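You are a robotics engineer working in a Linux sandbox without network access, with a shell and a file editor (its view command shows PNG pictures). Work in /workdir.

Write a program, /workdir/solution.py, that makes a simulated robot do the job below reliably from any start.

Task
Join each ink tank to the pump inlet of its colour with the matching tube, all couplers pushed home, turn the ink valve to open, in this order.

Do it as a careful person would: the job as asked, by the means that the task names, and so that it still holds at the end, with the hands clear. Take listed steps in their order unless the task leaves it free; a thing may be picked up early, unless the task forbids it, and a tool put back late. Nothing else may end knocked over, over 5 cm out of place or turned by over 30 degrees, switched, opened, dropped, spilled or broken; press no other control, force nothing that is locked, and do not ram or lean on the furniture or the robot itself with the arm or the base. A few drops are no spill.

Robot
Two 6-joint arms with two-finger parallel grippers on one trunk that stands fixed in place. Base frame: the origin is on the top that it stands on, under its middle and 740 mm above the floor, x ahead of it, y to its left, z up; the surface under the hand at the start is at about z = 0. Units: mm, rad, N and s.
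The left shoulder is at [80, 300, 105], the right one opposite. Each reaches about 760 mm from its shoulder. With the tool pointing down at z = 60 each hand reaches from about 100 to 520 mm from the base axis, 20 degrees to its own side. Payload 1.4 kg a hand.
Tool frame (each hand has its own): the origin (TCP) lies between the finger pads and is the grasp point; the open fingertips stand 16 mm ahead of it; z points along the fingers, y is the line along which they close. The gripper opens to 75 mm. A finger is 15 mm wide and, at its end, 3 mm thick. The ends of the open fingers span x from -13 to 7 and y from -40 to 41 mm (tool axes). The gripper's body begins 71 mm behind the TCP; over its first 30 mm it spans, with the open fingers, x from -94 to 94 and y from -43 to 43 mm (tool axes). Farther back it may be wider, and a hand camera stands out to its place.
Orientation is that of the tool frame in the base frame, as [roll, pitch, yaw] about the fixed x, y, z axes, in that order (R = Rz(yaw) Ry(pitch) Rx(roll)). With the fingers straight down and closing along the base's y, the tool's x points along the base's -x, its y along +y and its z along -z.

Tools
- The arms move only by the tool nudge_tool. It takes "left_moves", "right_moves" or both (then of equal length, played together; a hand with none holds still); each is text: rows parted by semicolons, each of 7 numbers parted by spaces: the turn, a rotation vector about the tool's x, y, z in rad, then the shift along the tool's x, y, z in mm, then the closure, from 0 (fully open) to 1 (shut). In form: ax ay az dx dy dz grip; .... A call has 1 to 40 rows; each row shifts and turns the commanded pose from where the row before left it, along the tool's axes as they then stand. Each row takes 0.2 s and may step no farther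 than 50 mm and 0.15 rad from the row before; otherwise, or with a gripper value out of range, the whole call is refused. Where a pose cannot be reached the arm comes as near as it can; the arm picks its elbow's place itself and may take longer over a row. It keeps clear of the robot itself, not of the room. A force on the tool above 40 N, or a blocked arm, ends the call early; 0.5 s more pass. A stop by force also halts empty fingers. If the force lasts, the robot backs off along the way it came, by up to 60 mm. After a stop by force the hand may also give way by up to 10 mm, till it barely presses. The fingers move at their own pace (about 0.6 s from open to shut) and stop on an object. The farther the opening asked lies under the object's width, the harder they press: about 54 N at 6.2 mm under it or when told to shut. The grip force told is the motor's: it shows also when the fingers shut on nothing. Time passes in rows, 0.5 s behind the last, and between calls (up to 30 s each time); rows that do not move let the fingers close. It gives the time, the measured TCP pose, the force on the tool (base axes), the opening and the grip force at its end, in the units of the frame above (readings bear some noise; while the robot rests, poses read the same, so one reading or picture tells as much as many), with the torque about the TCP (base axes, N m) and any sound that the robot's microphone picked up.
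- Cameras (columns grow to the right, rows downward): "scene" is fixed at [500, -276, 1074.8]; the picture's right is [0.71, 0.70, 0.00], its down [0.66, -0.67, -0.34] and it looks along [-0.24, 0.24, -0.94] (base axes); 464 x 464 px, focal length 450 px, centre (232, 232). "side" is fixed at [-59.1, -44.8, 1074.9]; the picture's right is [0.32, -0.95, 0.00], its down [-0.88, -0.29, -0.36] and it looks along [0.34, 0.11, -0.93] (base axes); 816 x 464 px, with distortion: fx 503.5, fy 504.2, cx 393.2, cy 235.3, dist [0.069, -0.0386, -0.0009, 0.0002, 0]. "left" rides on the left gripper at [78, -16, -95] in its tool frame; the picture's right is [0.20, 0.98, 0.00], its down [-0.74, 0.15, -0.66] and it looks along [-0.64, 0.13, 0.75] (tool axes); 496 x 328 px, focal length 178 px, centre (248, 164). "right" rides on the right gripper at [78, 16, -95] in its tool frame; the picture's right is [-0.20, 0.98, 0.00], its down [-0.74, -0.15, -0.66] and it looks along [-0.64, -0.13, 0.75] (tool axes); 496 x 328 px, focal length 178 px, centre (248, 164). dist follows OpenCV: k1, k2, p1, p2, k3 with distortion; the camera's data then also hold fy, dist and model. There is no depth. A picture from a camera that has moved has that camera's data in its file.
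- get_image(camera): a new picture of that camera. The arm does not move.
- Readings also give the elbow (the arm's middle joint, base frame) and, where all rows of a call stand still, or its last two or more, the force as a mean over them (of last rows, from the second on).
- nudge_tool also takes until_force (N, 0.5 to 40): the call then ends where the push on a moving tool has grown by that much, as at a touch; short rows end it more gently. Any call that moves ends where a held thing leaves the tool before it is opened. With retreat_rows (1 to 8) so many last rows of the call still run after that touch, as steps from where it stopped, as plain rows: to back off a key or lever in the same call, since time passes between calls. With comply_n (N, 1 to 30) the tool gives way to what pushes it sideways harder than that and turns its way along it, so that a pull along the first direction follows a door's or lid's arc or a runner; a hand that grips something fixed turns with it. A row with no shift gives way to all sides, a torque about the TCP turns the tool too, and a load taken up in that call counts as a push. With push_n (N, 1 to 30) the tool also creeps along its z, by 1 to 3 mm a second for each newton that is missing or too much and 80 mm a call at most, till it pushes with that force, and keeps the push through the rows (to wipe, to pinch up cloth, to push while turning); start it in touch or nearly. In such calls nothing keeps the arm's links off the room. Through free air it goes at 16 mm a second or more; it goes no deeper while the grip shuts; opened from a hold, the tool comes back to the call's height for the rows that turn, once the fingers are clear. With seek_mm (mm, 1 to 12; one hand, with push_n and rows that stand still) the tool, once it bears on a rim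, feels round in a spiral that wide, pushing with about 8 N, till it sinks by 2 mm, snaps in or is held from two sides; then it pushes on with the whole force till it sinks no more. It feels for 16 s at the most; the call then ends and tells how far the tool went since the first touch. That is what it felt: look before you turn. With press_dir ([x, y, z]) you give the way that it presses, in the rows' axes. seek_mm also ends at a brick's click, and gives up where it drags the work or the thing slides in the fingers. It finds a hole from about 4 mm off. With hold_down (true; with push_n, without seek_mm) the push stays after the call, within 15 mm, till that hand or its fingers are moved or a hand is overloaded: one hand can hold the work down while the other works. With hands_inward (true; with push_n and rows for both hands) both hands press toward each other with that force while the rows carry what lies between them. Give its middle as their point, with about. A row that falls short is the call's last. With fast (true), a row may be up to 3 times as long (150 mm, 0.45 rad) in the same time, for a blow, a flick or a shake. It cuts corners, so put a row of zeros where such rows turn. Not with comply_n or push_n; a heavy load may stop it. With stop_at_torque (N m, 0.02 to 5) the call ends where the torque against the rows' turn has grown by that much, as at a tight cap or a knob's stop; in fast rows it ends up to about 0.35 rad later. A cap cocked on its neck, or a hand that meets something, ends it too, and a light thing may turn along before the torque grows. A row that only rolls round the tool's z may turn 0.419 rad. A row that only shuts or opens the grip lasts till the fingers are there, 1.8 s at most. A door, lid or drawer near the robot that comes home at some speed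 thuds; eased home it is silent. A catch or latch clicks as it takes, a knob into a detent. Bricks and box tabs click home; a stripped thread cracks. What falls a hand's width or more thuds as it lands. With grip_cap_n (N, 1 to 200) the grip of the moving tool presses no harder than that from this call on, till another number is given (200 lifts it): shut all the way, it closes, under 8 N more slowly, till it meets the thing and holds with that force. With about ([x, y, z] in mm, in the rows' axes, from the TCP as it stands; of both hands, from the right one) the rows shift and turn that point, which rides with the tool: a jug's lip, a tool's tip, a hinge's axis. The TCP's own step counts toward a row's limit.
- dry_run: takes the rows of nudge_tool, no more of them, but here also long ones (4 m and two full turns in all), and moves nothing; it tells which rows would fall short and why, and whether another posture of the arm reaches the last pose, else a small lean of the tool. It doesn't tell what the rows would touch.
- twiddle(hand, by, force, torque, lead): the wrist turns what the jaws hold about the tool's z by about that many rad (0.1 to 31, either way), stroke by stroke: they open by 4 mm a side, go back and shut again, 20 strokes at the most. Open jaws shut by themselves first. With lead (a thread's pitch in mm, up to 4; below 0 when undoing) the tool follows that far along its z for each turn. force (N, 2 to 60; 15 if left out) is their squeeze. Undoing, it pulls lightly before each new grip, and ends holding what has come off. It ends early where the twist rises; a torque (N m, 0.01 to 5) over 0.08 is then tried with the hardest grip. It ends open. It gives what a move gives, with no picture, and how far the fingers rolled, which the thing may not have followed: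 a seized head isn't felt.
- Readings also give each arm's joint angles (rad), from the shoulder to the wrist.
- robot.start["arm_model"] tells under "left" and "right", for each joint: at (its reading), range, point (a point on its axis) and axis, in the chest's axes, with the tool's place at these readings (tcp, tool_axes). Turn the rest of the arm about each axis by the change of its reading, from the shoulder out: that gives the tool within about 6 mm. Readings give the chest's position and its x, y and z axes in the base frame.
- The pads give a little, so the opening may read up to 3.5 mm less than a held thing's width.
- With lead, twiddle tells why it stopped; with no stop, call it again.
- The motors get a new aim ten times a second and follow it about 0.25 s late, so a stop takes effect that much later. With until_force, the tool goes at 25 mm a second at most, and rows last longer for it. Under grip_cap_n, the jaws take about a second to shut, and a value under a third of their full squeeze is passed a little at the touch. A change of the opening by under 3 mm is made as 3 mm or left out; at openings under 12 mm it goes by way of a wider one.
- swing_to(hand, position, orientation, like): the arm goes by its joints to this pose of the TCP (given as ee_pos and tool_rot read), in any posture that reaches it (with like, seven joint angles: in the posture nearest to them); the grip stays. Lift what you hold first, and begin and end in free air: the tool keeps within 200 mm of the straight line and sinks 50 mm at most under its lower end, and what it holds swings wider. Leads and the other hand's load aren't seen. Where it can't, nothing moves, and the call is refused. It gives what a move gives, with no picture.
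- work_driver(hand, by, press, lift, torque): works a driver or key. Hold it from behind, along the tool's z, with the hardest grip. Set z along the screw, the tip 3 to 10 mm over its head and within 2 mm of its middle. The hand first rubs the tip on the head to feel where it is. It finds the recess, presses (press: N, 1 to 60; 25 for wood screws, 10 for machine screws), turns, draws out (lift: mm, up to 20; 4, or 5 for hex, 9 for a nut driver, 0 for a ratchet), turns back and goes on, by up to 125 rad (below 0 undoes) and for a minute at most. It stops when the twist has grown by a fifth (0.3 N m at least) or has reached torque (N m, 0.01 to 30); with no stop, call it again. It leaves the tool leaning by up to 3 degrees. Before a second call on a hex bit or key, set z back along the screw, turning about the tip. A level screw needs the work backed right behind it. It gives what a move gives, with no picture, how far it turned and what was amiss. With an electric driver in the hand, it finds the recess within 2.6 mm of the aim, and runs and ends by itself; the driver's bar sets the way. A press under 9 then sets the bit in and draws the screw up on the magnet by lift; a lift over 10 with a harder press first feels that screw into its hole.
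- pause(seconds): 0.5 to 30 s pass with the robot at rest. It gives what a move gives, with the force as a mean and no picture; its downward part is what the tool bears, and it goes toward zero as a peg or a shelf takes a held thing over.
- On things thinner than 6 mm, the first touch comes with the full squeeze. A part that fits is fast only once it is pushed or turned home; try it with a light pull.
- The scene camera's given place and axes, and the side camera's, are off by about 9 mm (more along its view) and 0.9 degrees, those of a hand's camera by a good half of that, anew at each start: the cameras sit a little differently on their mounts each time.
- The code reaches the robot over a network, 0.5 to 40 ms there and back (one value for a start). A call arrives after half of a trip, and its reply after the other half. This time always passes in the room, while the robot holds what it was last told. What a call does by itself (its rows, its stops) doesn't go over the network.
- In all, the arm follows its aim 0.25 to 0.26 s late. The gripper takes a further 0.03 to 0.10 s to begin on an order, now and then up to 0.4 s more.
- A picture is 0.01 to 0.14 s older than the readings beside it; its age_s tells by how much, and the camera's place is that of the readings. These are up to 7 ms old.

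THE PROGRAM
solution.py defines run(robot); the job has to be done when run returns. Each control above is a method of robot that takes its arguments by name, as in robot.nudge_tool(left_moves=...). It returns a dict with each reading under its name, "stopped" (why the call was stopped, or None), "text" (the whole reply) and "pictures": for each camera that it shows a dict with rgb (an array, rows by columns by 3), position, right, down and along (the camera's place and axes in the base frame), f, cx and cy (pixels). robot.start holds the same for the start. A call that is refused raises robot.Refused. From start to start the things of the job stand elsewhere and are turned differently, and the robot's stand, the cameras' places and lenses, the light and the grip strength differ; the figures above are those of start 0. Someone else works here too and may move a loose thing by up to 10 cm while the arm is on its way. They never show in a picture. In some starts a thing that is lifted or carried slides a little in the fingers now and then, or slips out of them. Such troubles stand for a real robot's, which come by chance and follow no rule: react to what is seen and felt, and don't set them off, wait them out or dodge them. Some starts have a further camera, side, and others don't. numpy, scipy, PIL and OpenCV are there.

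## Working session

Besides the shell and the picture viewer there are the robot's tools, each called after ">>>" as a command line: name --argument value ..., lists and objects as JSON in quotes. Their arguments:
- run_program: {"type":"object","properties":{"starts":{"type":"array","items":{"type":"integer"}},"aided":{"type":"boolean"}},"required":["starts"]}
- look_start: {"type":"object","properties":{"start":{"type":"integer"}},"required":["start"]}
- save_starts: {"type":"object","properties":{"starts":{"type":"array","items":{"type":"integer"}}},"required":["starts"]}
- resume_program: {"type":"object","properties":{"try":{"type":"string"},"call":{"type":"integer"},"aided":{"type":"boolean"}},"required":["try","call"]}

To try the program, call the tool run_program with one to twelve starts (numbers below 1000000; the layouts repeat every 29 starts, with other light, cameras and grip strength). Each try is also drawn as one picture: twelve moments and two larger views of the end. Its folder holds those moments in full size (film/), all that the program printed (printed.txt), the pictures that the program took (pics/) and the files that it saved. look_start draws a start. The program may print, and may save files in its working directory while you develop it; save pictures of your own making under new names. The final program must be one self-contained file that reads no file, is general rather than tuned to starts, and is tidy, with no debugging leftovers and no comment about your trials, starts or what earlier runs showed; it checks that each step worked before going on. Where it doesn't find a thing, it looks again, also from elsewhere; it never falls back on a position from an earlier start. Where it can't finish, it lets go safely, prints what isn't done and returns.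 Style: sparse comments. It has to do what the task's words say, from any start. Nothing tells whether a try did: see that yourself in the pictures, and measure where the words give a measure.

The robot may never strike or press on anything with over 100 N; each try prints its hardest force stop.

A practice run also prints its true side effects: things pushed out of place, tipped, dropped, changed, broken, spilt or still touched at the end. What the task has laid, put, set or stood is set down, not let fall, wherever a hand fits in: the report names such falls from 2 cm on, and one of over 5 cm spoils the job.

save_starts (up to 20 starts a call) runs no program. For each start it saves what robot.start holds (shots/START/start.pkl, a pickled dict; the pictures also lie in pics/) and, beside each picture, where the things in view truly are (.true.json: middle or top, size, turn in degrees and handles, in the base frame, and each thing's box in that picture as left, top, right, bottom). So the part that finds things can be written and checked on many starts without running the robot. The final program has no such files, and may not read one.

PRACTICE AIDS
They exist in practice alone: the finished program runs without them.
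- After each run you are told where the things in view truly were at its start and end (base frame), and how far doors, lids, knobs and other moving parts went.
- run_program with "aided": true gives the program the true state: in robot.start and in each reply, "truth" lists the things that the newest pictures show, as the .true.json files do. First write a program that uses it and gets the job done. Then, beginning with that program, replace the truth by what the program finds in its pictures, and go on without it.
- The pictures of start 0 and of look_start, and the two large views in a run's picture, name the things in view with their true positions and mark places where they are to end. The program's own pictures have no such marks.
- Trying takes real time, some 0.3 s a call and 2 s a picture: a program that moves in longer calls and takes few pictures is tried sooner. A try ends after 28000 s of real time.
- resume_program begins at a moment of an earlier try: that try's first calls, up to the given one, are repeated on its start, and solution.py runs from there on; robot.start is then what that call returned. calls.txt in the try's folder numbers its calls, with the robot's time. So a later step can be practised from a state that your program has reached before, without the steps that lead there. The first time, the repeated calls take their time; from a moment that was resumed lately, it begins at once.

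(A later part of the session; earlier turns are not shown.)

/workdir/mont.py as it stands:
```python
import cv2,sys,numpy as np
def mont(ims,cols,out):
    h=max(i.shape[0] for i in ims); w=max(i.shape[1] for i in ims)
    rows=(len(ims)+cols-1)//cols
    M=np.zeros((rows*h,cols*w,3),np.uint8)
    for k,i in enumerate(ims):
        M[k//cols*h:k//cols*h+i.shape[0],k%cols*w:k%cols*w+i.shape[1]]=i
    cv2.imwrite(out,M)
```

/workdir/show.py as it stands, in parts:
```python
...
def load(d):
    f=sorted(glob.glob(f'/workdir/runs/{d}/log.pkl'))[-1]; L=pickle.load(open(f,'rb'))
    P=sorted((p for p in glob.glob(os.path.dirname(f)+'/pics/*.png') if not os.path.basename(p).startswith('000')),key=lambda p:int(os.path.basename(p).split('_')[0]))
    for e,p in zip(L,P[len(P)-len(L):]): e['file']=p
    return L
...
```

View /workdir/v/a1.png

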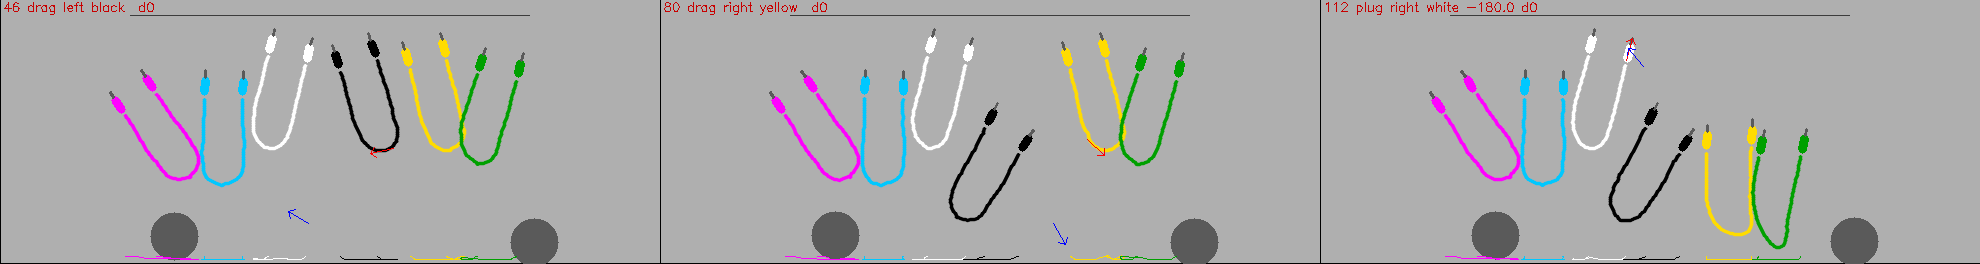

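View /workdir/v/a2.png

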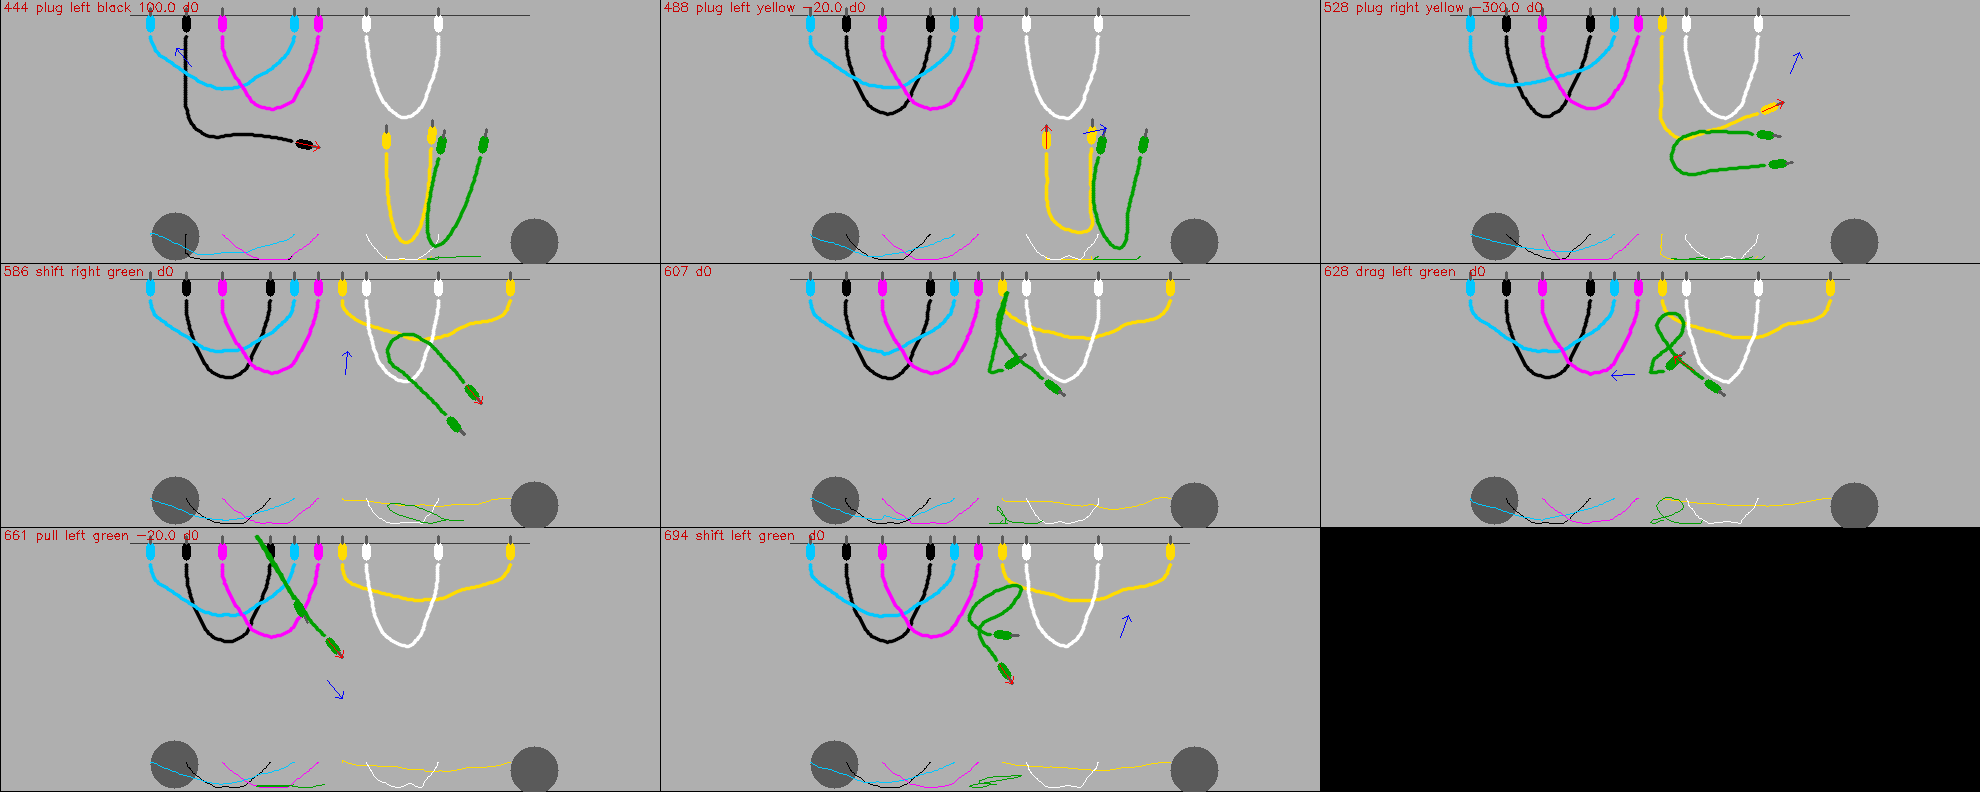

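```bash
cd /workdir; cat show.py; sed -n 1,24p runs/035_start24/out.txt | cut -c1-160; python3 - <<'E'
import pickle
L=pickle.load(open('runs/035_start24/log.pkl','rb'))
print([ (e['n']) for e in L if e['n']<115 and any(k in e for k in ('rgb','img','view','pic'))][:60]); print(L[30].keys())
E
```

```text
import sys,pickle,glob,os
exec(''.join(open(f).read() for f in sorted(glob.glob('/workdir/src/*.py'))))
from mont import mont
np.set_printoptions(precision=1,suppress=True,linewidth=200)
def note(*a): pass
def mark(*a): pass
def keep(*a): pass
def cs(c): return f'{c.colour} {c.centre} yaw {np.degrees(c.yaw):.0f} pit {np.degrees(np.arcsin(c.axis[2])):.1f} q {c.quality:.2f}'
def load(d):
    f=sorted(glob.glob(f'/workdir/runs/{d}/log.pkl'))[-1]; L=pickle.load(open(f,'rb'))
    P=sorted((p for p in glob.glob(os.path.dirname(f)+'/pics/*.png') if not os.path.basename(p).startswith('000')),key=lambda p:int(os.path.basename(p).split('_')[0]))
    for e,p in zip(L,P[len(P)-len(L):]): e['file']=p
    return L
def rgb(e): return e['rgb'] if 'rgb' in e else cv2.imread(e['file'])[...,::-1]
def mk(e): return View(dict(rgb=rgb(e),f=e['f'],cx=e['c'][0],cy=e['c'][1]),e['camera'],e['mount'],e['opening'])
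def draw(e,crop=None,z=2,marks=True):
    v=mk(e); im=cv2.resize(rgb(e)[...,::-1],None,fx=z,fy=z,interpolation=cv2.INTER_CUBIC)
    def dot(uv,c):
        for p in uv:
            if abs(p).max()<2000: cv2.circle(im,tuple(int(round(x)) for x in (p+.5)*z-.5),1 if z>1 else 0,c,-1)
    if marks:
        dot(v.project(FACE_POINTS[::2]),(0,255,255))
        for m in e.get('marks',[]):
            k=Coupler(*m); dot(v.project(k.centre+k.outline(v,BODY,30)[0]),(0,255,0)); dot(v.project(k.at(np.array([NOSE_END,TAIL_END]))),(0,0,255))
    if crop: im=im[crop[1]*z:crop[3]*z,crop[0]*z:crop[2]*z].copy()
    cv2.putText(im,f"{e.get('n')} {e.get('tracked')}",(3,14),0,.5,(0,0,255),1)
    return im
if __name__=='__main__':
    L=load(sys.argv[1]); idx=eval(sys.argv[2]); crop=eval(sys.argv[3]) if len(sys.argv)>3 else None; z=int(sys.argv[4]) if len(sys.argv)>4 else 1
    ims=[draw(e,crop,z,len(sys.argv)<6) for e in L if e['n'] in idx]
    mont(ims,max(1,min(len(ims),1500//ims[0].shape[1])),'/workdir/v/a.png')
[12]   guess [ 5.6 37.8] [294, 194, 224, 177, 368, 85]
[12]   guess [ 5.6 37.5] [224, 294, 195, 179, 368, 83]
[12]   guess [ 5.7 37.7] [368, 293, 194, 223, 180, 83]
[12]   guess [ 5.6 37.5] [224, 294, 195, 179, 368, 83]
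[25]   guess [-0.5 48.3] [249, 193, 195, 107, 240, 139]
[25]   guess [-0.6 48.2] [195, 254, 196, 106, 240, 138]
[25]   guess [-0.5 48.3] [196, 253, 195, 107, 240, 139]
[25]   guess [-0.5 48.3] [196, 253, 195, 107, 240, 139]
[25]   panel [-0.5 48.3] [ 5.6 37.5] 6 6
[46]  option black [-74.1 -11.1   7.4] yaw 17 pit -0.1 q 6.30 to 240.0 cost 711 pin 0 ['cyan', 'white']
[46]  option black [-55.4 -72.4   7.2] yaw 18 pit 0.6 q 7.30 to 100.0 cost 846 pin 0 ['cyan', 'white']
[46]  option cyan [-118.1  208.2    7.7] yaw -3 pit 0.3 q 3.79 to 300.0 cost 433 pin 0 ['white']
[46]  option cyan [-119.1  144.6    7.6] yaw -3 pit 0.5 q 3.58 to 60.0 cost 441 pin 0 ['white']
[46]  option magenta [-149.7  352.7    7.7] yaw 33 pit 0.0 q 2.34 to 180.0 cost 825 pin 0 ['cyan', 'white']
[46]  option magenta [-114.1  300.6    7.6] yaw 33 pit -0.2 q 3.78 to 20.0 cost 701 pin 0 ['cyan', 'white']
[46]  option yellow [ -70.3 -127.8    7.5] yaw 15 pit -0.1 q 4.75 to -20.0 cost 541 pin 0 ['black', 'green']
[46]  option yellow [ -55.1 -189.9    7.4] yaw 12 pit -0.3 q 4.71 to -300.0 cost 540 pin 0 ['black', 'green']
[46]  option white [-48.2  98.    7.5] yaw -13 pit -0.1 q 3.83 to -60.0 cost 653 pin 0 ['black', 'yellow']
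[46]  option white [-63.1  35.6   7.6] yaw -14 pit -0.6 q 4.51 to -180.0 cost 514 pin 0 ['black', 'yellow']
[46]  option green [ -79.  -252.     7.5] yaw -18 pit -0.1 q 4.33 to -100.0 cost 514 pin 0 ['black', 'yellow']
[46]  option green [ -88.9 -315.9    7.5] yaw -14 pit -0.1 q 4.43 to -240.0 cost 614 pin 0 ['black', 'yellow']
[46]   berth -206 165.0
[48] STEP drag left black [-225.7  -92.6    3. ] yaw 103 pit 0.0 q 0.00 to False [0.4 3.1] black [-340.    47.4    3. ] yaw 61 pit 0.0 q 0.00 None t 43.9
[50]   pre 45 black [-223.7  -92.1    3. ] yaw 109 pit 0.0 q 0.79 [-1.2 -1.6  0.7]
[]
dict_keys(['n', 'arm', 'q', 'command', 'model', 'local', 'plugged', 'marks', 'camera', 'tracked', 'mount', 'opening', 'f', 'c'])
```

```bash
cd /workdir; cat src/c_coupler.py | sed -n 230,499p
```

```text
def seated(colour, socket, depth=HOME_DEPTH):
    return Coupler(colour, socket_at(socket) + X * (depth - NOSE_END), X)


def standing_out(views, colour, socket):
    """How far the socket's coupler stands out from home, or None if none is seen in it."""
    home, outs, scores = seated(colour, socket), np.arange(-3, 10, 0.5), []
    for view in views:
        sight = home.at(-BODY_HALF) - view.camera[:3, 3]
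        if np.linalg.norm(sight) > 290 or abs(unit(sight)[0]) > 0.8 or not view.clear(view.project(home.at(-outs - 16))).all():
            continue
        mean = probe(view, home.at(-outs), np.tile(X, (len(outs), 1)))
        body, shoulder = mean(colour, (-12, -9, -6), (-5.5, 0, 5.5)), mean(colour, (-16.5,), (-6.5, 6.5), 1)
        tail, around = mean("white", (-16, -18, -20), (-1.5, 1.5)), mean("white", (-11, -9, -25, -27), (-1.5, 1.5))
        first, second = (body, shoulder) if colour == "white" else (tail, around)
        scores.append((first.mean((1, 2)) - second.mean((1, 2))) * (body.mean((1, 2)) > 0.6))
    scores = [score for score in scores if score.max() > 0.5]
    if not scores:
        return None
    score = np.mean(scores, 0)
    # A white body merges with its white tail, and so looks longer.
    return outs[score > score.max() - 0.1].mean() - 3 * (colour == "white")


def lever_bearing(view):
    """Where the valve's lever points from its hub, or None if that is not plain."""
    offsets = lattice(np.arange(-70, 31), np.arange(-70, 31), (0,))[:, :, 0]
    uv = view.project(HUB + offsets)
    clear, red = view.clear(uv), sample(view.tones, uv)[..., 0]
    if clear.mean() < 0.5:
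        return None
    low, high = np.percentile(red[clear], (40, 97))
    mask = (clear & (red > (low + high) / 2)).astype(np.uint8)
    labels = cv2.connectedComponents(mask)[1]
    lever = labels == np.bincount(labels.ravel(), mask.ravel()).argmax()
    if high - low < 0.5 or not clear[cv2.dilate(lever.astype(np.uint8), np.ones((5, 5))) > 0].all():
        return None
    points = offsets[lever]
    along = np.linalg.eigh(np.cov(points.T))[1][:, -1]
    along *= np.sign(along @ points.mean(0))
    for _ in range(3):
        ends = [points[abs(points @ along - radius) < 6] for radius in (22, 40)]
        if min(map(len, ends)) < 50:
            return None
        along = unit(ends[0].mean(0) + ends[1].mean(0))
    if unit(ends[1].mean(0) - ends[0].mean(0)) @ along < 0.985:
        return None
    return bearing_of(along)


def held_contour(eye, centres, axes, opening):
    """Edges of held couplers in the tool frame: points, tangents, and which of them show.

    In order: rear rim (24), foot of the tail (9), far rim (9), sides (6).
    """
    centres, axes = centres[:, None], axes[:, None]
    top = unit(np.cross(np.cross(axes, eye - centres), axes))
    side = np.cross(axes, top)

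    def arc(along, radius, angles):
        cos, sin = np.cos(angles)[:, None], np.sin(angles)[:, None]
        return centres + along * axes + radius * (cos * top + sin * side), cos * side - sin * top

    height = ((eye - centres) * top).sum(-1, keepdims=True)
    graze = np.minimum(BODY_R / height, 1)
    flanks = [(centres + np.array([-7, 0, 7])[:, None] * axes + BODY_R * (graze * top + s * np.sqrt(1 - graze ** 2) * side),
               axes.repeat(3, 1)) for s in (1, -1)]
    parts = [arc(-BODY_HALF, BODY_R, np.arange(24) * np.pi / 12), arc(-BODY_HALF, TAIL_R, np.linspace(-1.5, 1.5, 9)),
             arc(BODY_HALF, BODY_R, np.linspace(-1.1, 1.1, 9))] + flanks
    points, tangents = (np.concatenate([p[k] for p in parts], 1) for k in (0, 1))
    share = (FINGER_FRONT - eye[0]) / (points[..., :1] - eye[0])
    crossing = eye + share * (points - eye)
    shown = (share[..., 0] > 1) | (abs(crossing[..., 1]) < opening / 2 - 0.7) | (crossing[..., 2] > FINGERTIP[2])
    rim = (points - eye) * (((centres - eye) * axes).sum(-1, keepdims=True) - BODY_HALF) / ((points - eye) * axes).sum(-1, keepdims=True)
    apart = np.linalg.norm(eye + rim - centres + BODY_HALF * axes, axis=-1) > BODY_R + 1.2
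    shown[:, :33] = True
    shown[:, 33:] &= apart[:, 33:]
    return points, tangents, shown


def fit_held(view, held, spread=(2.5, 0.02)):
    """Finds the coupler between the fingers (tool frame), within about spread (mm, rad) of held."""
    eye, smooth = view.mount[:3, 3], cv2.GaussianBlur(view.rgb, (0, 0), 0.5)

    def pictured(centres, axes):
        points, tangents, shown = held_contour(eye, centres, axes, view.opening)
        uv = view.project(points, view.mount)
        return uv, unit(view.project(points + 0.1 * tangents, view.mount) - uv)[..., ::-1] * [1, -1], shown

    def strength(centres, axes):
        uv, normals, shown = pictured(centres, axes)
        a, b = sample(smooth, uv + 0.7 * normals), sample(smooth, uv - 0.7 * normals)
        contrast = np.linalg.norm(a - b, axis=-1) / ((a + b).mean(-1) + 30)
        return contrast / (contrast + 0.12), shown

    up = np.cross(Y, held.axis)
    steps = np.stack(np.meshgrid(*(np.arange(-n, n + 0.01, d) for n, d in
                                   ((2.5 * spread[0], 2.0), (2, 0.5), (2.5 * spread[0], 0.5)))), -1).reshape(-1, 3)
    centres = held.centre * [1, 0, 1] + steps @ np.array([held.axis, Y, up])
    score = strength(centres, np.tile(held.axis, (len(steps), 1)))[0][:, :33].mean(1)
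    rear = centres[np.argmax(score - 0.004 * (steps ** 2 / [spread[0] ** 2, 1, spread[0] ** 2]).sum(1))] - BODY_HALF * held.axis
    turns = np.arange(-3 * spread[1], 3 * spread[1], 0.008)
    axes = rot(np.outer(turns, Y)) @ held.axis
    score, shown = (part[:, 33:] for part in strength(rear + BODY_HALF * axes, axes))
    axis = axes[np.argmax((score * shown).sum(1) / (shown.sum(1) + 1) - 0.01 * (turns / spread[1]) ** 2)]
    found = Coupler(held.colour, rear + BODY_HALF * axis, axis)

    for reach in (1.5, 1.0):
        uv, normals, shown = (part[0] for part in pictured(found.centre[None], found.axis[None]))
        good, seen = view.edges(uv, normals, reach, lambda inner, outer: 1, 1.5)
        good &= shown

        def misses(step):
            trial = found.nudged(step)
            return ((pictured(trial.centre[None], trial.axis[None])[0][0] - seen) * normals).sum(1)

        def cost(step):
            trial = found.nudged(step)
            return np.r_[softened(misses(step)[good], 0.4) / 0.4, trial.centre[1], trial.axis[1] / 0.012,
                         (trial.centre - held.centre) / spread[0], (trial.axis - held.axis) / spread[1], 100 * step[3:] @ found.axis]

        step = least_squares(cost, np.zeros(6), x_scale=[1] * 3 + [0.03] * 3, max_nfev=10).x
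        close = good & (abs(misses(step)) < 0.6)
        found = found.nudged(step)
    found.quality = close.sum() / shown.sum()
    return found


def find_held(view, held):
    """The coupler in the fingers; it counts as tipped only if that fits the picture much better."""
    found = fit_held(view, held)
    turns = (-0.45, -0.3, -0.15, 0.15, 0.3, 0.45) if found.quality < 0.72 else ()
    tipped = [fit_held(view, held.nudged(np.r_[0, 0, 0, Y * turn])) for turn in turns]
    return max([found] + [fit for fit in tipped if fit.quality > max(found.quality + 0.15, 0.66)], key=lambda fit: fit.quality)


STRIDE = 8.0
BENDS = np.array([(r * np.cos(a), r * np.sin(a)) for r, n in ((0, 1), (0.13, 6), (0.28, 8), (0.45, 8))
                  for a in np.arange(n) * 2 * np.pi / n])


def support(views, colour, points):
    """From -1 to 1: how well the views agree that a tube of this colour passes each point."""
    votes, weights = 0, 1.0
    for view in views:
        near = np.clip((420 - np.linalg.norm(points - view.camera[:3, 3], axis=-1)) / 200, 0, 1)
        if near.any():
            uv = view.project(points)
            weight = near * view.clear(uv)
            votes, weights = votes + weight * (2 * sample(view.ridges(colour), uv) - 1), weights + weight
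    return votes / weights + np.zeros(points.shape[:-1])


def trace(views, coupler, length, kink=0):
    """Follows the tube from a coupler's tail by a beam search, as far as it is seen. Kink widens its first bend."""
    aside = unit(np.cross(coupler.axis, Z))
    ways = unit(kink * BENDS @ np.array([aside, np.cross(aside, coupler.axis)]) - coupler.axis)
    paths, scores = coupler.at(np.full((len(ways), 1), TAIL_END)), -4 * (BENDS ** 2).sum(1)
    weight = 1 / 200 if coupler.centre[2] > SOCKET_Z / 2 else 1 / 50
    for _ in range(int(length / STRIDE)):
        aside = unit(np.cross(ways, Z))
        ends = paths[:, -1:] + STRIDE * unit(ways[:, None] + BENDS @ np.stack([aside, np.cross(aside, ways)], 1))
        ends[..., 2] = np.maximum(ends[..., 2], TUBE_R)
        strain = 2 * (BENDS ** 2).sum(1) + weight * (ends[..., 2] - TUBE_R) + np.maximum(ends[..., 2] - 55, 0) / 40
        gains = scores[:, None] + support(views, coupler.colour, ends) - strain
        order = np.argsort(-gains.ravel())
        cells = np.round(ends.reshape(-1, 3)[order] / 2.5) @ (1, 1e3, 1e6)
        parent, bend = np.divmod(order[np.sort(np.unique(cells, return_index=True)[1])[:120]], len(BENDS))
        ways, scores = unit(ends[parent, bend] - paths[parent, -1]), gains[parent, bend]
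        paths = np.concatenate([paths[parent], ends[parent, bend, None]], 1)
    sure = np.cumsum(support(views, coupler.colour, paths[0, 1:]) - 0.15)
    return paths[0, :np.argmax(np.r_[0, sure]) + 1]


def plug_signs(views, colour, socket):
    """How many of these are seen: a coupler in the socket, and a tube behind it."""
    return (standing_out(views, colour, socket) is not None) + (len(trace(views, seated(colour, socket), 40)) > 1)


def last_way(coupler, run):
    """The level direction in which a run from this coupler ends."""
    return unit((run[-1] - np.r_[[coupler.centre], run][-4:][0]) * [1, 1, 0])


def bridge(ends, runs):
    """A bow that fills the unseen stretch between the runs from a tube's two ends."""
    missing = TUBE_LENGTH - STRIDE * (sum(map(len, runs)) - 2)
    (a, way_a), (b, way_b) = ((run[-1], last_way(end, run)) for end, run in zip(ends, runs))
    t = np.linspace(0, 1, 24)[:, None]
    bows = [(1 - t) ** 3 * a + 3 * t * (1 - t) * ((1 - t) * (a + h * way_a) + t * (b + h * way_b)) + t ** 3 * b
            for h in np.linspace(0, missing, 30)]
    return min(bows, key=lambda bow: abs(np.linalg.norm(np.diff(bow, axis=0), axis=1).sum() - missing))


class Tube:
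    """A tube's two couplers, plugged ones first, and its line from one to the other. An unseen coupler is guessed."""

    def __init__(self, views, plugged, loose):
        self.plugged, self.loose, self.ends = plugged, loose, plugged + loose
        self.colour = self.ends[0].colour
        runs = [trace(views, end, TUBE_LENGTH / len(self.ends), 3) for end in self.ends]
        if len(runs) == 2:
            short, long = np.argsort([len(run) for run in runs])
            if len(runs[short]) + 3 < len(runs[long]):
                runs[long] = trace(views, self.ends[long], TUBE_LENGTH - STRIDE * (len(runs[short]) + 1), 3)
            line, length = np.r_[runs[0], bridge(self.ends, runs), runs[1][::-1]], TUBE_LENGTH
        else:
            line, length, way = runs[0], STRIDE * (len(runs[0]) - 1), last_way(self.ends[0], runs[0])
            self.ends.append(Coupler(self.colour, line[-1] * [1, 1, 0] - TAIL_END * way + BODY_R * Z, way))
        self.stations = np.linspace(0, length, int(length / 4) + 1)
        self.line = resampled(line, len(self.stations))
        self.ends[1].station = TUBE_LENGTH

    def pieces(self):
        """Short lengths of the tube that lie on or near the table."""
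        for k in range(5, len(self.line) - 5, 4):
            if self.line[k, 2] < 22:
                piece = Coupler(self.colour, self.line[k], unit((self.line[k + 2] - self.line[k - 2]) * [1, 1, 0]))
                piece.centre, piece.station = np.r_[piece.centre[:2], max(TUBE_R, piece.centre[2] - 6)], self.stations[k]
                yield piece


class Scene:
    """The tubes as a set of views shows them, and as balls that are in the hand's way."""

    def __init__(self, views, panel):
        self.tubes, balls = [], [np.zeros((0, 7))]
        for number, colour in enumerate(COLOURS):
            plugged = [seated(colour, i) for i in panel.sockets(colour) if i in panel.plugged]
            loose = find_couplers(views, colour)[:2 - len(plugged)] if len(plugged) < 2 else []
            if plugged + loose:
                tube = Tube(views, plugged, loose)
                self.tubes.append(tube)
                parts = [(end.at(np.arange(-9.0, 10, 4.5)), BODY_R, end.station) for end in tube.ends]
                for points, *facts in parts + [(tube.line, TUBE_R, tube.stations)]:
                    balls.append(np.column_stack([points, *np.broadcast_arrays(*facts, number, len(plugged), points[:, 0])[:4]]))
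        balls = np.vstack(balls)
        self.points, (self.radii, self.stations, self.numbers, self.anchors) = balls[:, :3], balls[:, 3:].T

    def near(self, part, reach=np.inf):
        """Marks the balls of a coupler's or piece's own tube, up to so far along it."""
        return (self.numbers == COLOURS.index(part.colour)) & (abs(self.stations - part.station) < reach)

    def obstruction(self, tool, skip):
        """How far above this pose the hand, coming down, would be held up by what is not skipped."""
        hand = carry(tool, HAND)
        hand = hand[hand[:, 2] < 75]
        near = ~skip & np.all((self.points > hand.min(0) - 9) & (self.points < hand.max(0) + 9) | (Z > 0), 1)
        points, radii = self.points[near], self.radii[near, None]
        rise = np.sqrt(np.clip((radii + 1) ** 2 - flat_gaps(points, hand) ** 2, 0, radii ** 2))
        return np.max((points[:, 2:] + rise - hand[:, 2])[rise > 0], initial=0)

    def pinning(self, coupler):
        """2 if lifting the coupler may hook a plugged tube, 1 if it would lift some other tube, else 0."""
        others = ~self.near(coupler)
        close = others & (flat_gaps(self.points, coupler.at(np.arange(-30.0, 29, 4))).min(1) < 12)
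        return 2 if self.anchors[close].any() else int((self.points[close, 2] > 9).any())

    def fenced(self, piece, goals):
        """Which of the straight ways from a piece to these goals cross another tube that is plugged."""
        fence = np.r_[self.points[~self.near(piece) & (self.anchors > 0)], [1e4 * X]]
        gaps = [flat_gaps(places, fence).min(1) for places in np.linspace(piece.centre + 0 * goals, goals, 25)]
        return np.min(gaps, 0) < np.clip(gaps[0] - 1, 8, 14)

    def crowding(self, coupler, skip):
        """About the number of tubes that pass close by or over a coupler, or each of an array of them."""
        marks = coupler.at(np.array([-22.0, -8, 6]))
        gaps = flat_gaps(marks, self.points[~skip]).reshape(*marks.shape[:-1], (~skip).sum()).min(0)
        return np.exp(-(gaps / 24) ** 2).sum(-1) / 10
```

```bash
cd /workdir; python3 - <<'E'
import pickle
L=pickle.load(open('runs/035_start24/log.pkl','rb'))
print([(e['n'],e['arm']) for e in L if e['n']<115])
E
python3 show.py 035_start24 "range(36,47)" None 1 x
```

```text
[(2, 'right'), (4, 'right'), (6, 'right'), (8, 'right'), (10, 'right'), (12, 'right'), (15, 'left'), (17, 'left'), (19, 'left'), (21, 'left'), (23, 'left'), (25, 'left'), (27, 'left'), (29, 'left'), (31, 'left'), (33, 'left'), (35, 'left'), (38, 'right'), (40, 'right'), (42, 'right'), (44, 'right'), (46, 'right'), (50, 'left'), (52, 'left'), (61, 'left'), (63, 'left'), (65, 'left'), (67, 'left'), (69, 'left'), (72, 'right'), (74, 'right'), (76, 'right'), (78, 'right'), (80, 'right'), (83, 'right'), (85, 'right'), (93, 'right'), (95, 'right'), (97, 'right'), (99, 'right'), (101, 'right'), (104, 'left'), (106, 'left'), (108, 'left'), (110, 'left'), (112, 'left')]
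```

View /workdir/v/a.png

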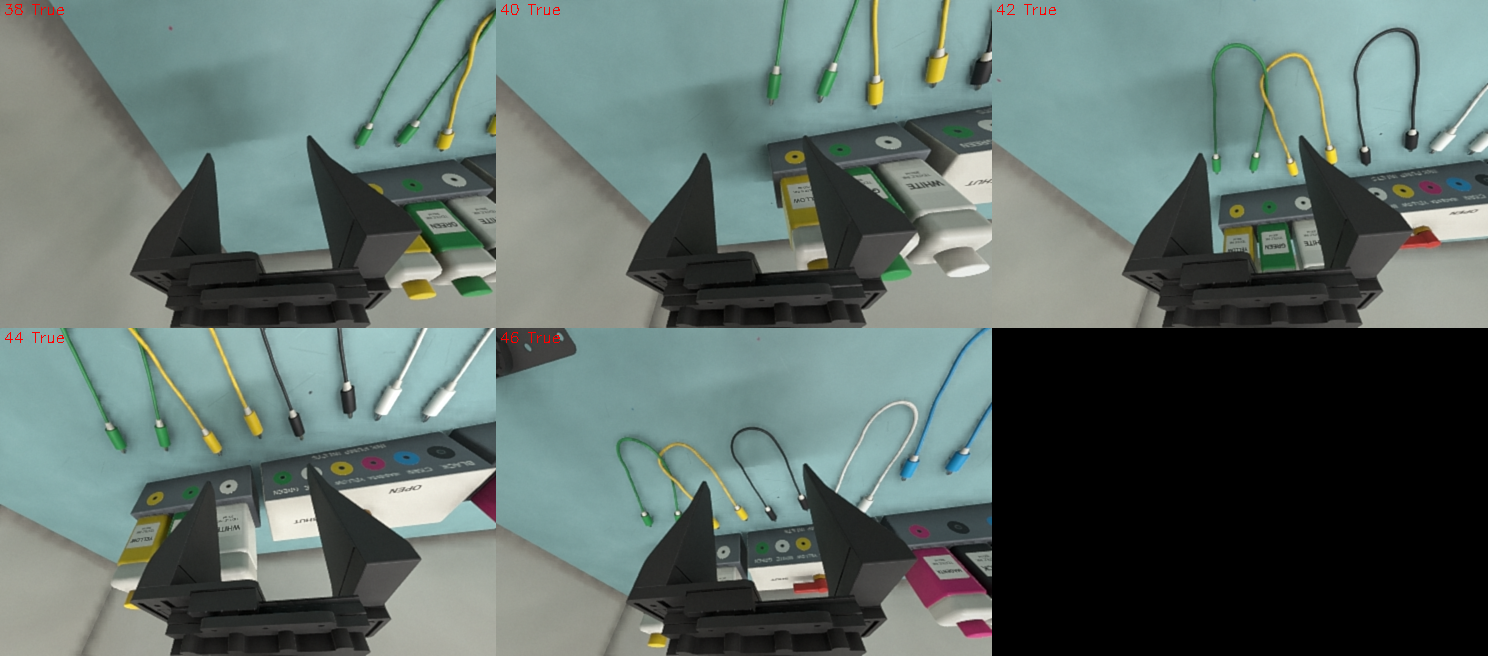

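```bash
cd /workdir; python3 show.py 035_start24 "[42]" "(230,30,330,140)" 6 x; cp v/a.png v/a1.png;  python3 show.py 035_start24 "[38]" "(420,0,496,110)" 6 x; cp v/a.png v/a2.png; python3 show.py 035_start24 "[46]" "(130,100,220,180)" 8 x; python3 -c "
import cv2,numpy as np
a=[cv2.imread('v/'+n) for n in ('a1.png','a2.png','a.png')]
h=max(x.shape[0] for x in a)
cv2.imwrite('v/b.png',np.hstack([np.pad(x,((0,h-x.shape[0]),(0,0),(0,0))) for x in a]))"
```

```text
(no output)
```

View /workdir/v/b.png

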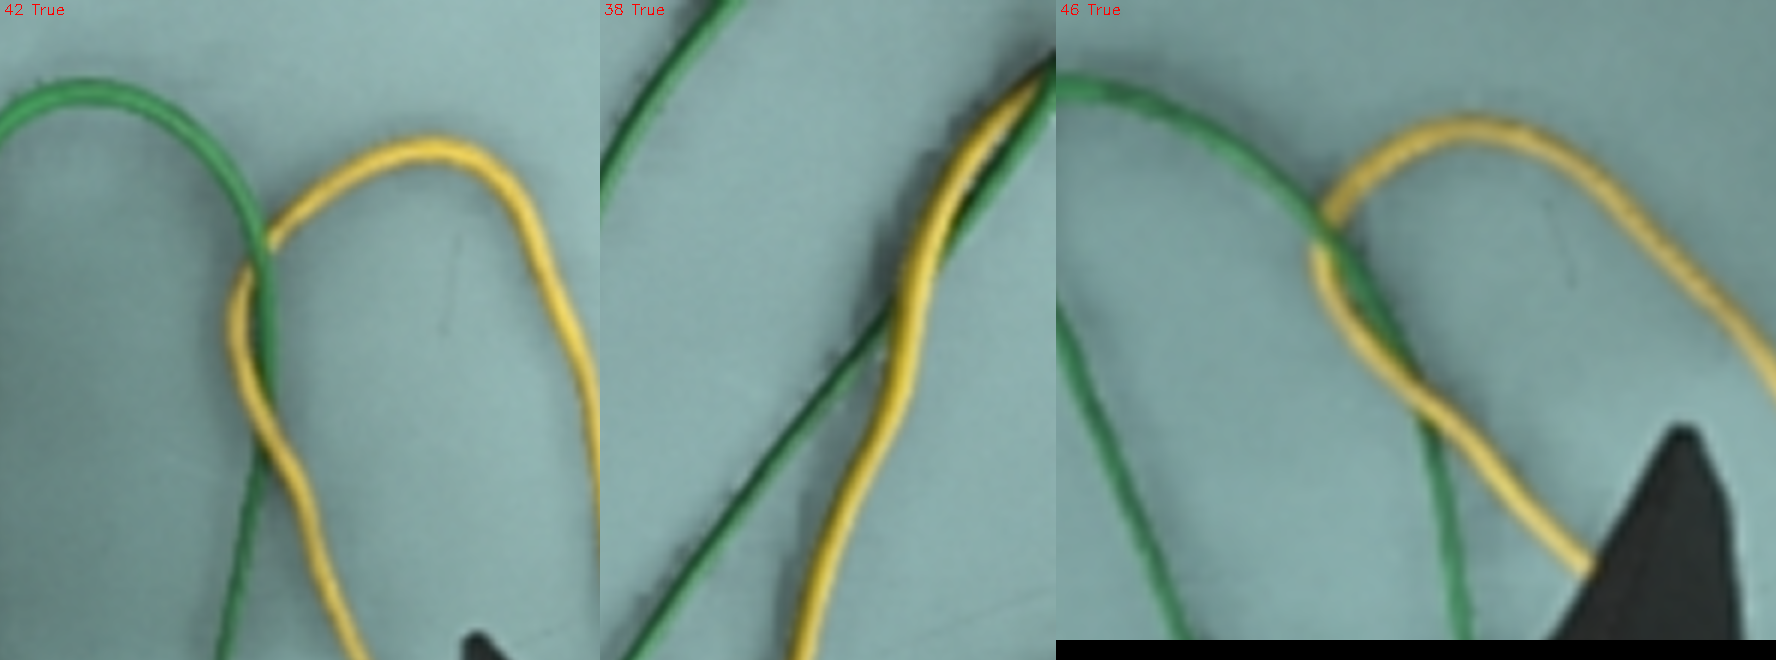

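```bash
cd /workdir; cat mock.py | head -60; ls runs | sed 's/.*start//' | sort -n | uniq -c | awk '{printf "%s:%s ",$2,$1}'; echo; ls shots | tr '\n' ' '; du -sh runs; sed -n 1,75p src/a_geom.py
```

```text
from show import *
import time
ST=pickle.load(open(sorted(glob.glob('shots/*/start.pkl'))[0],'rb'))
class Mock:
    start=ST
    def __init__(s): s.job=None; s.reply=dict(ST); s.reply.update(stopped=None,text='')
    def dry_run(s,**k): return dict(text='ok')
    def nudge_tool(s,**k):
        (key,rows),=k.items(); n=key.split('_')[0]; a=[a for a in s.job.arms if a.name==n][0]
        T=a.chain.forward(a.command); q=a.q
        for r in rows.split(';'):
            v=np.array(r.split(),float); T=T@pose(rot(v[:3]),v[3:6]); q=a.chain.inverse(T,q,-1)
        j=np.zeros(7); j[a.chain.used]=q
        s.reply.update({n+'_ee_pos':T[:3,3],n+'_tool_rot':Rotation.from_matrix(T[:3,:3]).as_euler('xyz'),n+'_joint angles':j,n+'_opening':max(13.4,75*(1-v[6])),n+'_wrist_force':[0,0,0]})
        return s.reply
    def get_image(s,camera): return ST
def job_from(L,views):
    r=Mock(); j=Job(r); r.job=j
    for a in j.arms: a.model=[e for e in L if e['arm']==a.name][-1]['model'].copy(); a.sightings=[]
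    j.panel.colours='cyan black magenta black cyan magenta yellow white green white green yellow'.split()
    j.views=[mk(e) for e in views]; j.panel.plugged|=views[-1].get('plugged',set())
    return j
0:7 1:5 2:3 3:4 4:6 5:2 6:6 7:2 8:9 9:1 10:2 11:1 12:4 13:1 14:1 15:2 16:3 17:1 18:1 19:1 20:1 21:2 22:1 23:1 24:1 25:1 28:1 29:1 31:2 34:3 36:2 38:1 41:1 43:1 45:1 48:1 50:1 52:1 55:5 
0 1 10 11 12 13 14 15 16 17 18 19 2 20 21 22 23 24 25 26 27 28 3 4 5 6 7 8 9 3.9G	runs
"""Joins six ink tanks to the pump inlets with their tubes, then opens the ink valve.

Poses are 4x4 matrices in mm. Work is planned in the panel frame: its origin is on
the table under the middle of the pump's face, x goes into the face, y left, z up.
"""
import itertools
from collections import namedtuple
from contextlib import suppress
from functools import cache

import cv2
import numpy as np
from scipy.optimize import least_squares, linear_sum_assignment
from scipy.spatial.distance import cdist
from scipy.spatial.transform import Rotation

COLOURS = ("black", "cyan", "magenta", "yellow", "white", "green")
SIDES = {"left": 1, "right": -1}
X, Y, Z = np.eye(3)

SOCKET_Y = np.array([300, 240, 180, 100, 60, 20, -20, -60, -100, -180, -240, -300.0])
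INLETS, OUTLETS = (3, 4, 5, 6, 7, 8), (0, 1, 2, 9, 10, 11)
SOCKET_Z, RING_R, FOOT = 44.8, 13.5, 1.2
PUMP_HALF, PUMP_TOP = 128.5, 83.2
RACK_IN, RACK_OUT, RACK_TOP = 146.0, 332.8, 67.2

# A coupler, along its axis from the middle of its body.
BODY_R, BODY_HALF, NOSE_END, TAIL_END, TAIL_R = 7.5, 14.0, 25.0, -22.0, 4.0
HOME_DEPTH, TUBE_LENGTH, TUBE_R = 11.0, 330.0, 3.0
# How far the tube pushes a coupler on when it is let go.
REST_CREEP = 1.5

# The valve's lever, and its bearing from the hub when open.
HUB, LEVER_REACH, LEVER_OPEN = np.array([54.0, 0, 104.5]), 37.0, -np.pi
FURNITURE = [((0, -RACK_OUT, 0), (200, RACK_OUT, PUMP_TOP)), ((-900, -900, -99), (900, 900, -6)),
             ((4, RACK_IN, 0), (200, RACK_OUT, 185)), ((4, -RACK_OUT, 0), (200, -RACK_IN, 185))]

# The hand, in the tool frame.
FULL_OPENING, GRASP_OPENING, LOOSE_OPENING = 75.0, 26.0, 19.0
FULL_SQUEEZE, LIGHT_SQUEEZE = 200, 4
FINGERTIP = np.array([2.5, 1.65, 16.0])
FINGER_FRONT = 6.0
FINGER = np.array([[3, 0, 17], [3, 3.5, 17], [-4, 0, 16], [6, 7, -4], [4, 26, -42],
                   [2, 29, -68], [2, 0, -68], [-50, 0, -62.0]])
GRIPPER_BODY = np.array(list(itertools.product((-94, 2), (-46, 46), (-66, -101))), float)
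# A finger's sections: z, the x of its front edge, its thickness.
FINGER_SECTIONS = np.array([(-58, -94, 27), (-46, -66, 26), (-35, -44, 22), (-24, -33, 17), (-8, -22, 9), (16, -4, 3)]).T
# Balls (x, y, z, radius) round the left hand that have to stay off its own arm.
HAND_BALLS = np.array([(88, -20, -116, 61), (25, -15, -149, 95), (-37, -7, -77, 115), (-1, -39, 0, 56)], float)
MAST_R, FOOT_PLATE = 42.0, np.array([28.0, 92, 10])

# The arms: friction (rad) and stiffness (N mm/rad) of the joints, and how far their model may be off.
DEAD_BAND = np.array([3.0, 6.0, 7.0, 6.5, 4.5, 4.5]) / 1000
STIFFNESS = np.array([80, 80, 80, 10, 10, 10]) * 1000.0
BENDING, LEAST_ELBOW = 0.2, 0.6
MODEL_SPREAD = np.array([1.2, 1.2, 1.2, 0.007, 0.007, 0.007])
# Joint offsets; the panel's x, y and yaw; shift and turn of the hand.
MODEL_PRIOR = np.array([0.02, 0.02, 0.02, 0.04, 0.04, 0.06, 60, 300, 0.1, 1, 1, 1, 0.008, 0.008, 0.008])

PANEL_GUESS_X = 435.0
TRAVEL_X, TRAVEL_Z, CARRY_X, CARRY_Z, DRAG_Z = -110.0, 105.0, -80.0, 70.0, 17.0
# Places to look from, for the left arm: x, y, z, yaw, lean.
FIRST_LOOKS = ((-145, 330, 140, 0, 0), (-145, 200, 170, -0.35, 0.7), (-145, 180, 140, 0, 0),
               (-145, 140, 110, 0.2, 0.73), (-145, 30, 140, 0, 0), (-145, 60, 170, 0, 0.5))
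TABLE_LOOKS = ((-185, 430, 140), (-85, 310, 140), (-195, 210, 140), (-85, 90, 140), (-240, 40, 140))
SURVEY_SHIFTS = ((0, 0), (30, -45), (-25, 45), (-40, -30))


class Trouble(Exception):
    pass


class Stopped(Trouble):
    pass
```

```bash
cd /workdir; cat src/b_view.py | sed -n 1,125p; cat dev.py
```

```text
def sample(image, uv):
    flat = np.asarray(uv, np.float32).reshape(-1, 2)
    grid = np.zeros((len(flat) // 1024 + 1, 1024, 2), np.float32)
    grid.reshape(-1, 2)[:len(flat)] = np.clip(flat, -9999, 9999)
    values = cv2.remap(image, grid, None, cv2.INTER_LINEAR, borderMode=cv2.BORDER_REPLICATE)
    return values.reshape(-1, *image.shape[2:])[:len(flat)].reshape(uv.shape[:-1] + image.shape[2:])


def above(value, limit, width):
    return np.clip(0.5 + (value - limit) / width, 0, 1)


def likeness(tone, kind):
    """How much (0 to 1) tones look like a kind of surface; see View.tone."""
    red, blue, light = np.moveaxis(tone, -1, 0)
    if kind == "cyan":
        return above(-red, 0.2, 0.16) * above(blue, 0.11, 0.08)
    if kind == "magenta":
        return above(red, 0.52, 0.24) * above(blue, 0.17, 0.14)
    if kind == "yellow":
        return above(-blue, 0.3, 0.2) * above(red, 0.05, 0.1) * above(-red, -0.6, 0.2)
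    if kind == "green":
        return above(-blue, 0.13, 0.1) * above(-red, 0.03, 0.1)
    if kind == "red":
        return above(red, 0.6, 0.3) * above(-blue, -0.13, 0.12)
    if kind == "face":
        return (above(-abs(red - 0.1), -0.16, 0.06) * above(-abs(blue - 0.11), -0.1, 0.04)
                * above(-light, 0.2, 0.1))
    if kind == "black":
        return above(-abs(red - 0.15), -0.25, 0.08) * above(-abs(blue), -0.15, 0.08) * above(-light, 0.6, 0.3)
    neutral = above(-abs(red - 0.21), -0.15, 0.08) * above(-abs(blue), -0.14, 0.08)
    if kind == "white":
        return neutral * above(light, -0.45, 0.3)
    return neutral


class View:
    """One hand-camera picture, with the camera's pose in the panel frame."""

    def __init__(self, picture, camera, mount, opening):
        self.rgb = picture["rgb"].astype(np.float32)
        self.focal = picture["f"]
        self.centre = np.array([picture["cx"], picture["cy"]]) - 0.5
        self.size = np.array(self.rgb.shape[1::-1])
        self.camera, self.mount, self.opening = camera, mount, opening
        self.hand = self.hand_mask()
        self.table = self.table_colour()
        self.tones = self.tone(cv2.GaussianBlur(self.rgb, (0, 0), 0.6))
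        self.maps = {}

    @property
    def tool(self):
        return self.camera @ inv(self.mount)

    def project(self, points, camera=None):
        camera = self.camera if camera is None else camera
        local = (points - camera[:3, 3]) @ camera[:3, :3]
        return local[..., :2] / np.maximum(local[..., 2:], 1) * self.focal + self.centre

    def rays(self, uv, camera=None):
        camera = self.camera if camera is None else camera
        flat = (np.asarray(uv, float) - self.centre) / self.focal
        return np.concatenate([flat, np.ones_like(flat[..., :1])], -1) @ camera[:3, :3].T

    def inside(self, uv, border=3):
        return np.all((uv > border) & (uv < self.size - 1 - border), -1)

    def clear(self, uv, border=3):
        return self.inside(uv, border) & (sample(self.hand, uv) < 0.5)

    def hand_mask(self):
        mask = np.zeros(self.rgb.shape[:2], np.uint8)
        fingers = [(FINGER + Y * self.opening / 2) * [1, side, 1] for side in (1, -1)]
        for part in fingers + [GRIPPER_BODY]:
            outline = cv2.convexHull(self.project(part, self.mount).round().astype(np.int32))
            cv2.fillConvexPoly(mask, outline, 1)
        return cv2.dilate(mask, np.ones((3, 3))).astype(np.float32)

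    def table_colour(self):
        uv = np.stack(np.meshgrid(*(np.arange(2, n, 4) for n in self.size)), -1)
        rays, eye = self.rays(uv), self.camera[:3, 3]
        reach = -eye[2] / np.minimum(rays[..., 2], -1e-3)
        spot = eye + rays * reach[..., None]
        on_table = (abs(spot[..., 0] + 200) < 185) & (abs(spot[..., 1]) < 480) & self.clear(uv)
        pixels = self.rgb[uv[..., 1], uv[..., 0]]
        return np.median(pixels[on_table] if on_table.sum() > 50 else pixels[:15].reshape(-1, 3), 0)

    def tone(self, rgb):
        """Log red/green, log blue/green and log green, each relative to the table top."""
        r, g, b = np.moveaxis(np.log((rgb + 8) / (self.table + 8)), -1, 0)
        return np.stack([r - g, b - g, g], -1)

    def map(self, kind):
        if kind not in self.maps:
            self.maps[kind] = likeness(self.tones, kind).astype(np.float32)
        return self.maps[kind]

    def ridges(self, colour):
        """The colour's map, with broad patches played down."""
        if (colour,) not in self.maps:
            fine = cv2.GaussianBlur(self.map(colour), (0, 0), 0.8)
            self.maps[colour,] = np.clip(1.4 * fine - 0.9 * cv2.blur(fine, (25, 25)), 0, 1)
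        return self.maps[colour,]

    def edges(self, uv, normals, reach, fits, gap=2.5):
        """Looks along each normal for the sharpest edge whose inner and outer tones fit."""
        w = int(gap * 2)
        steps = np.arange(-reach - gap, reach + gap + 0.01, 0.5)
        line = sample(self.rgb, uv[:, None] + normals[:, None] * steps[:, None])
        tones, n = self.tone(line), len(steps)
        ahead, behind = line[:, w + 2:n - w + 2], line[:, w - 2:n - w - 2]
        visible = np.linalg.norm(np.sqrt(ahead + 8) - np.sqrt(behind + 8), axis=-1) > 0.6
        slope = np.linalg.norm((ahead / 255) ** 2.2 - (behind / 255) ** 2.2, axis=-1)
        score = slope * visible * fits(tones[:, :-2 * w], tones[:, 2 * w:])
        rows, best = np.arange(len(uv)), np.clip(score.argmax(1), 1, score.shape[1] - 2)
        before, peak, after = (slope[rows, best + k] for k in (-1, 0, 1))
        found = (score[rows, best] > 0) & (peak >= before) & (peak >= after)
        offset = steps[w + best] + 0.25 * (before - after) / np.minimum(before - 2 * peak + after, -1e-9)
        return found, uv + normals * offset[:, None]


def find_mount(views, nominal):
    """Places the camera on the gripper from where the open fingertips show."""
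    light = np.sort([(v.rgb.mean(2) / v.table.mean()) ** 2.2 for v in views], 0)[-1].astype(np.float32)
    view, rays = views[0], []


import pickle, time, traceback, resource
np.set_printoptions(precision=1, suppress=True, linewidth=200)
LOG = []; CALLS = [0]
def note(*a):
    with open('out.txt', 'a') as f: print(f'[{CALLS[0]}]', *a, file=f)
def dg(d): return np.r_[d[:3], np.degrees(d[3:])]
def cs(c): return f'{c.colour} {c.centre} yaw {np.degrees(c.yaw):.0f} pit {np.degrees(np.arcsin(c.axis[2])):.1f} q {c.quality:.2f}'
def wrench(a, p):
    f = np.array(a.reply[a.name + '_wrist_force']); return np.r_[f, np.array(a.reply[a.name + '_ft_torque']) - np.cross(a.tool[:3, :3] @ p, f) / 1000]
def flush(v):
    if hasattr(v, 'entry'): v.entry.update(camera=v.camera, tracked=getattr(v, 'tracked', None), mount=v.mount, opening=v.opening, f=v.focal, c=v.centre + .5)
View.__del__ = flush
import weakref
ALIVE = weakref.WeakSet()
def keep(a, v):
    v.entry = dict(n=CALLS[0], arm=a.name, q=a.q.copy(), command=a.command.copy(), model=a.model.copy(), local=a.local.copy(), plugged=set(a.panel.plugged), marks=[])
    LOG.append(v.entry); flush(v); ALIVE.add(v)
    if len(LOG) % 10 == 0: dump()
def planned(p, step):
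    cc = lambda c: (c.colour, c.centre, c.axis)
    LOG[-1].setdefault('plans', []).append(dict(tubes=[(t.colour, t.line, [cc(e) for e in t.ends], len(t.plugged), len(t.loose)) for t in p.scene.tubes], daring=p.daring,
        step=step and (step.kind, step.arm.name, cc(step.part), cc(step.rest or step.spot), step.socket), feet=p.feet))
def mark(c): LOG[-1]['marks'].append((c.colour, c.centre, c.axis, c.quality))
def dump():
    for v in list(ALIVE): flush(v)
    pickle.dump(LOG, open('log.pkl', 'wb'))
class Cap(BaseException): pass
T0 = time.time(); CAP_REAL = 3300
class Proxy:
    def __init__(self, r): self.r = r; self.start = r.start; self.Refused = r.Refused
    def __getattr__(self, k):
        f = getattr(self.r, k)
        def g(**kw):
            CALLS[0] += 1
            if time.time() - T0 > CAP_REAL: raise Cap()
            return f(**kw)
        return g
run_real = run
def run(robot):
    t = time.time()
    try: (globals().get('experiment') or run_real)(Proxy(robot))
    except Cap: note('FAILED cap')
    except Exception: note(traceback.format_exc()); print('CRASH')
    finally: note('END', round(time.time() - t), 'cpu', round(time.process_time()), 'MB', resource.getrusage(0).ru_maxrss // 1024); dump()
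```

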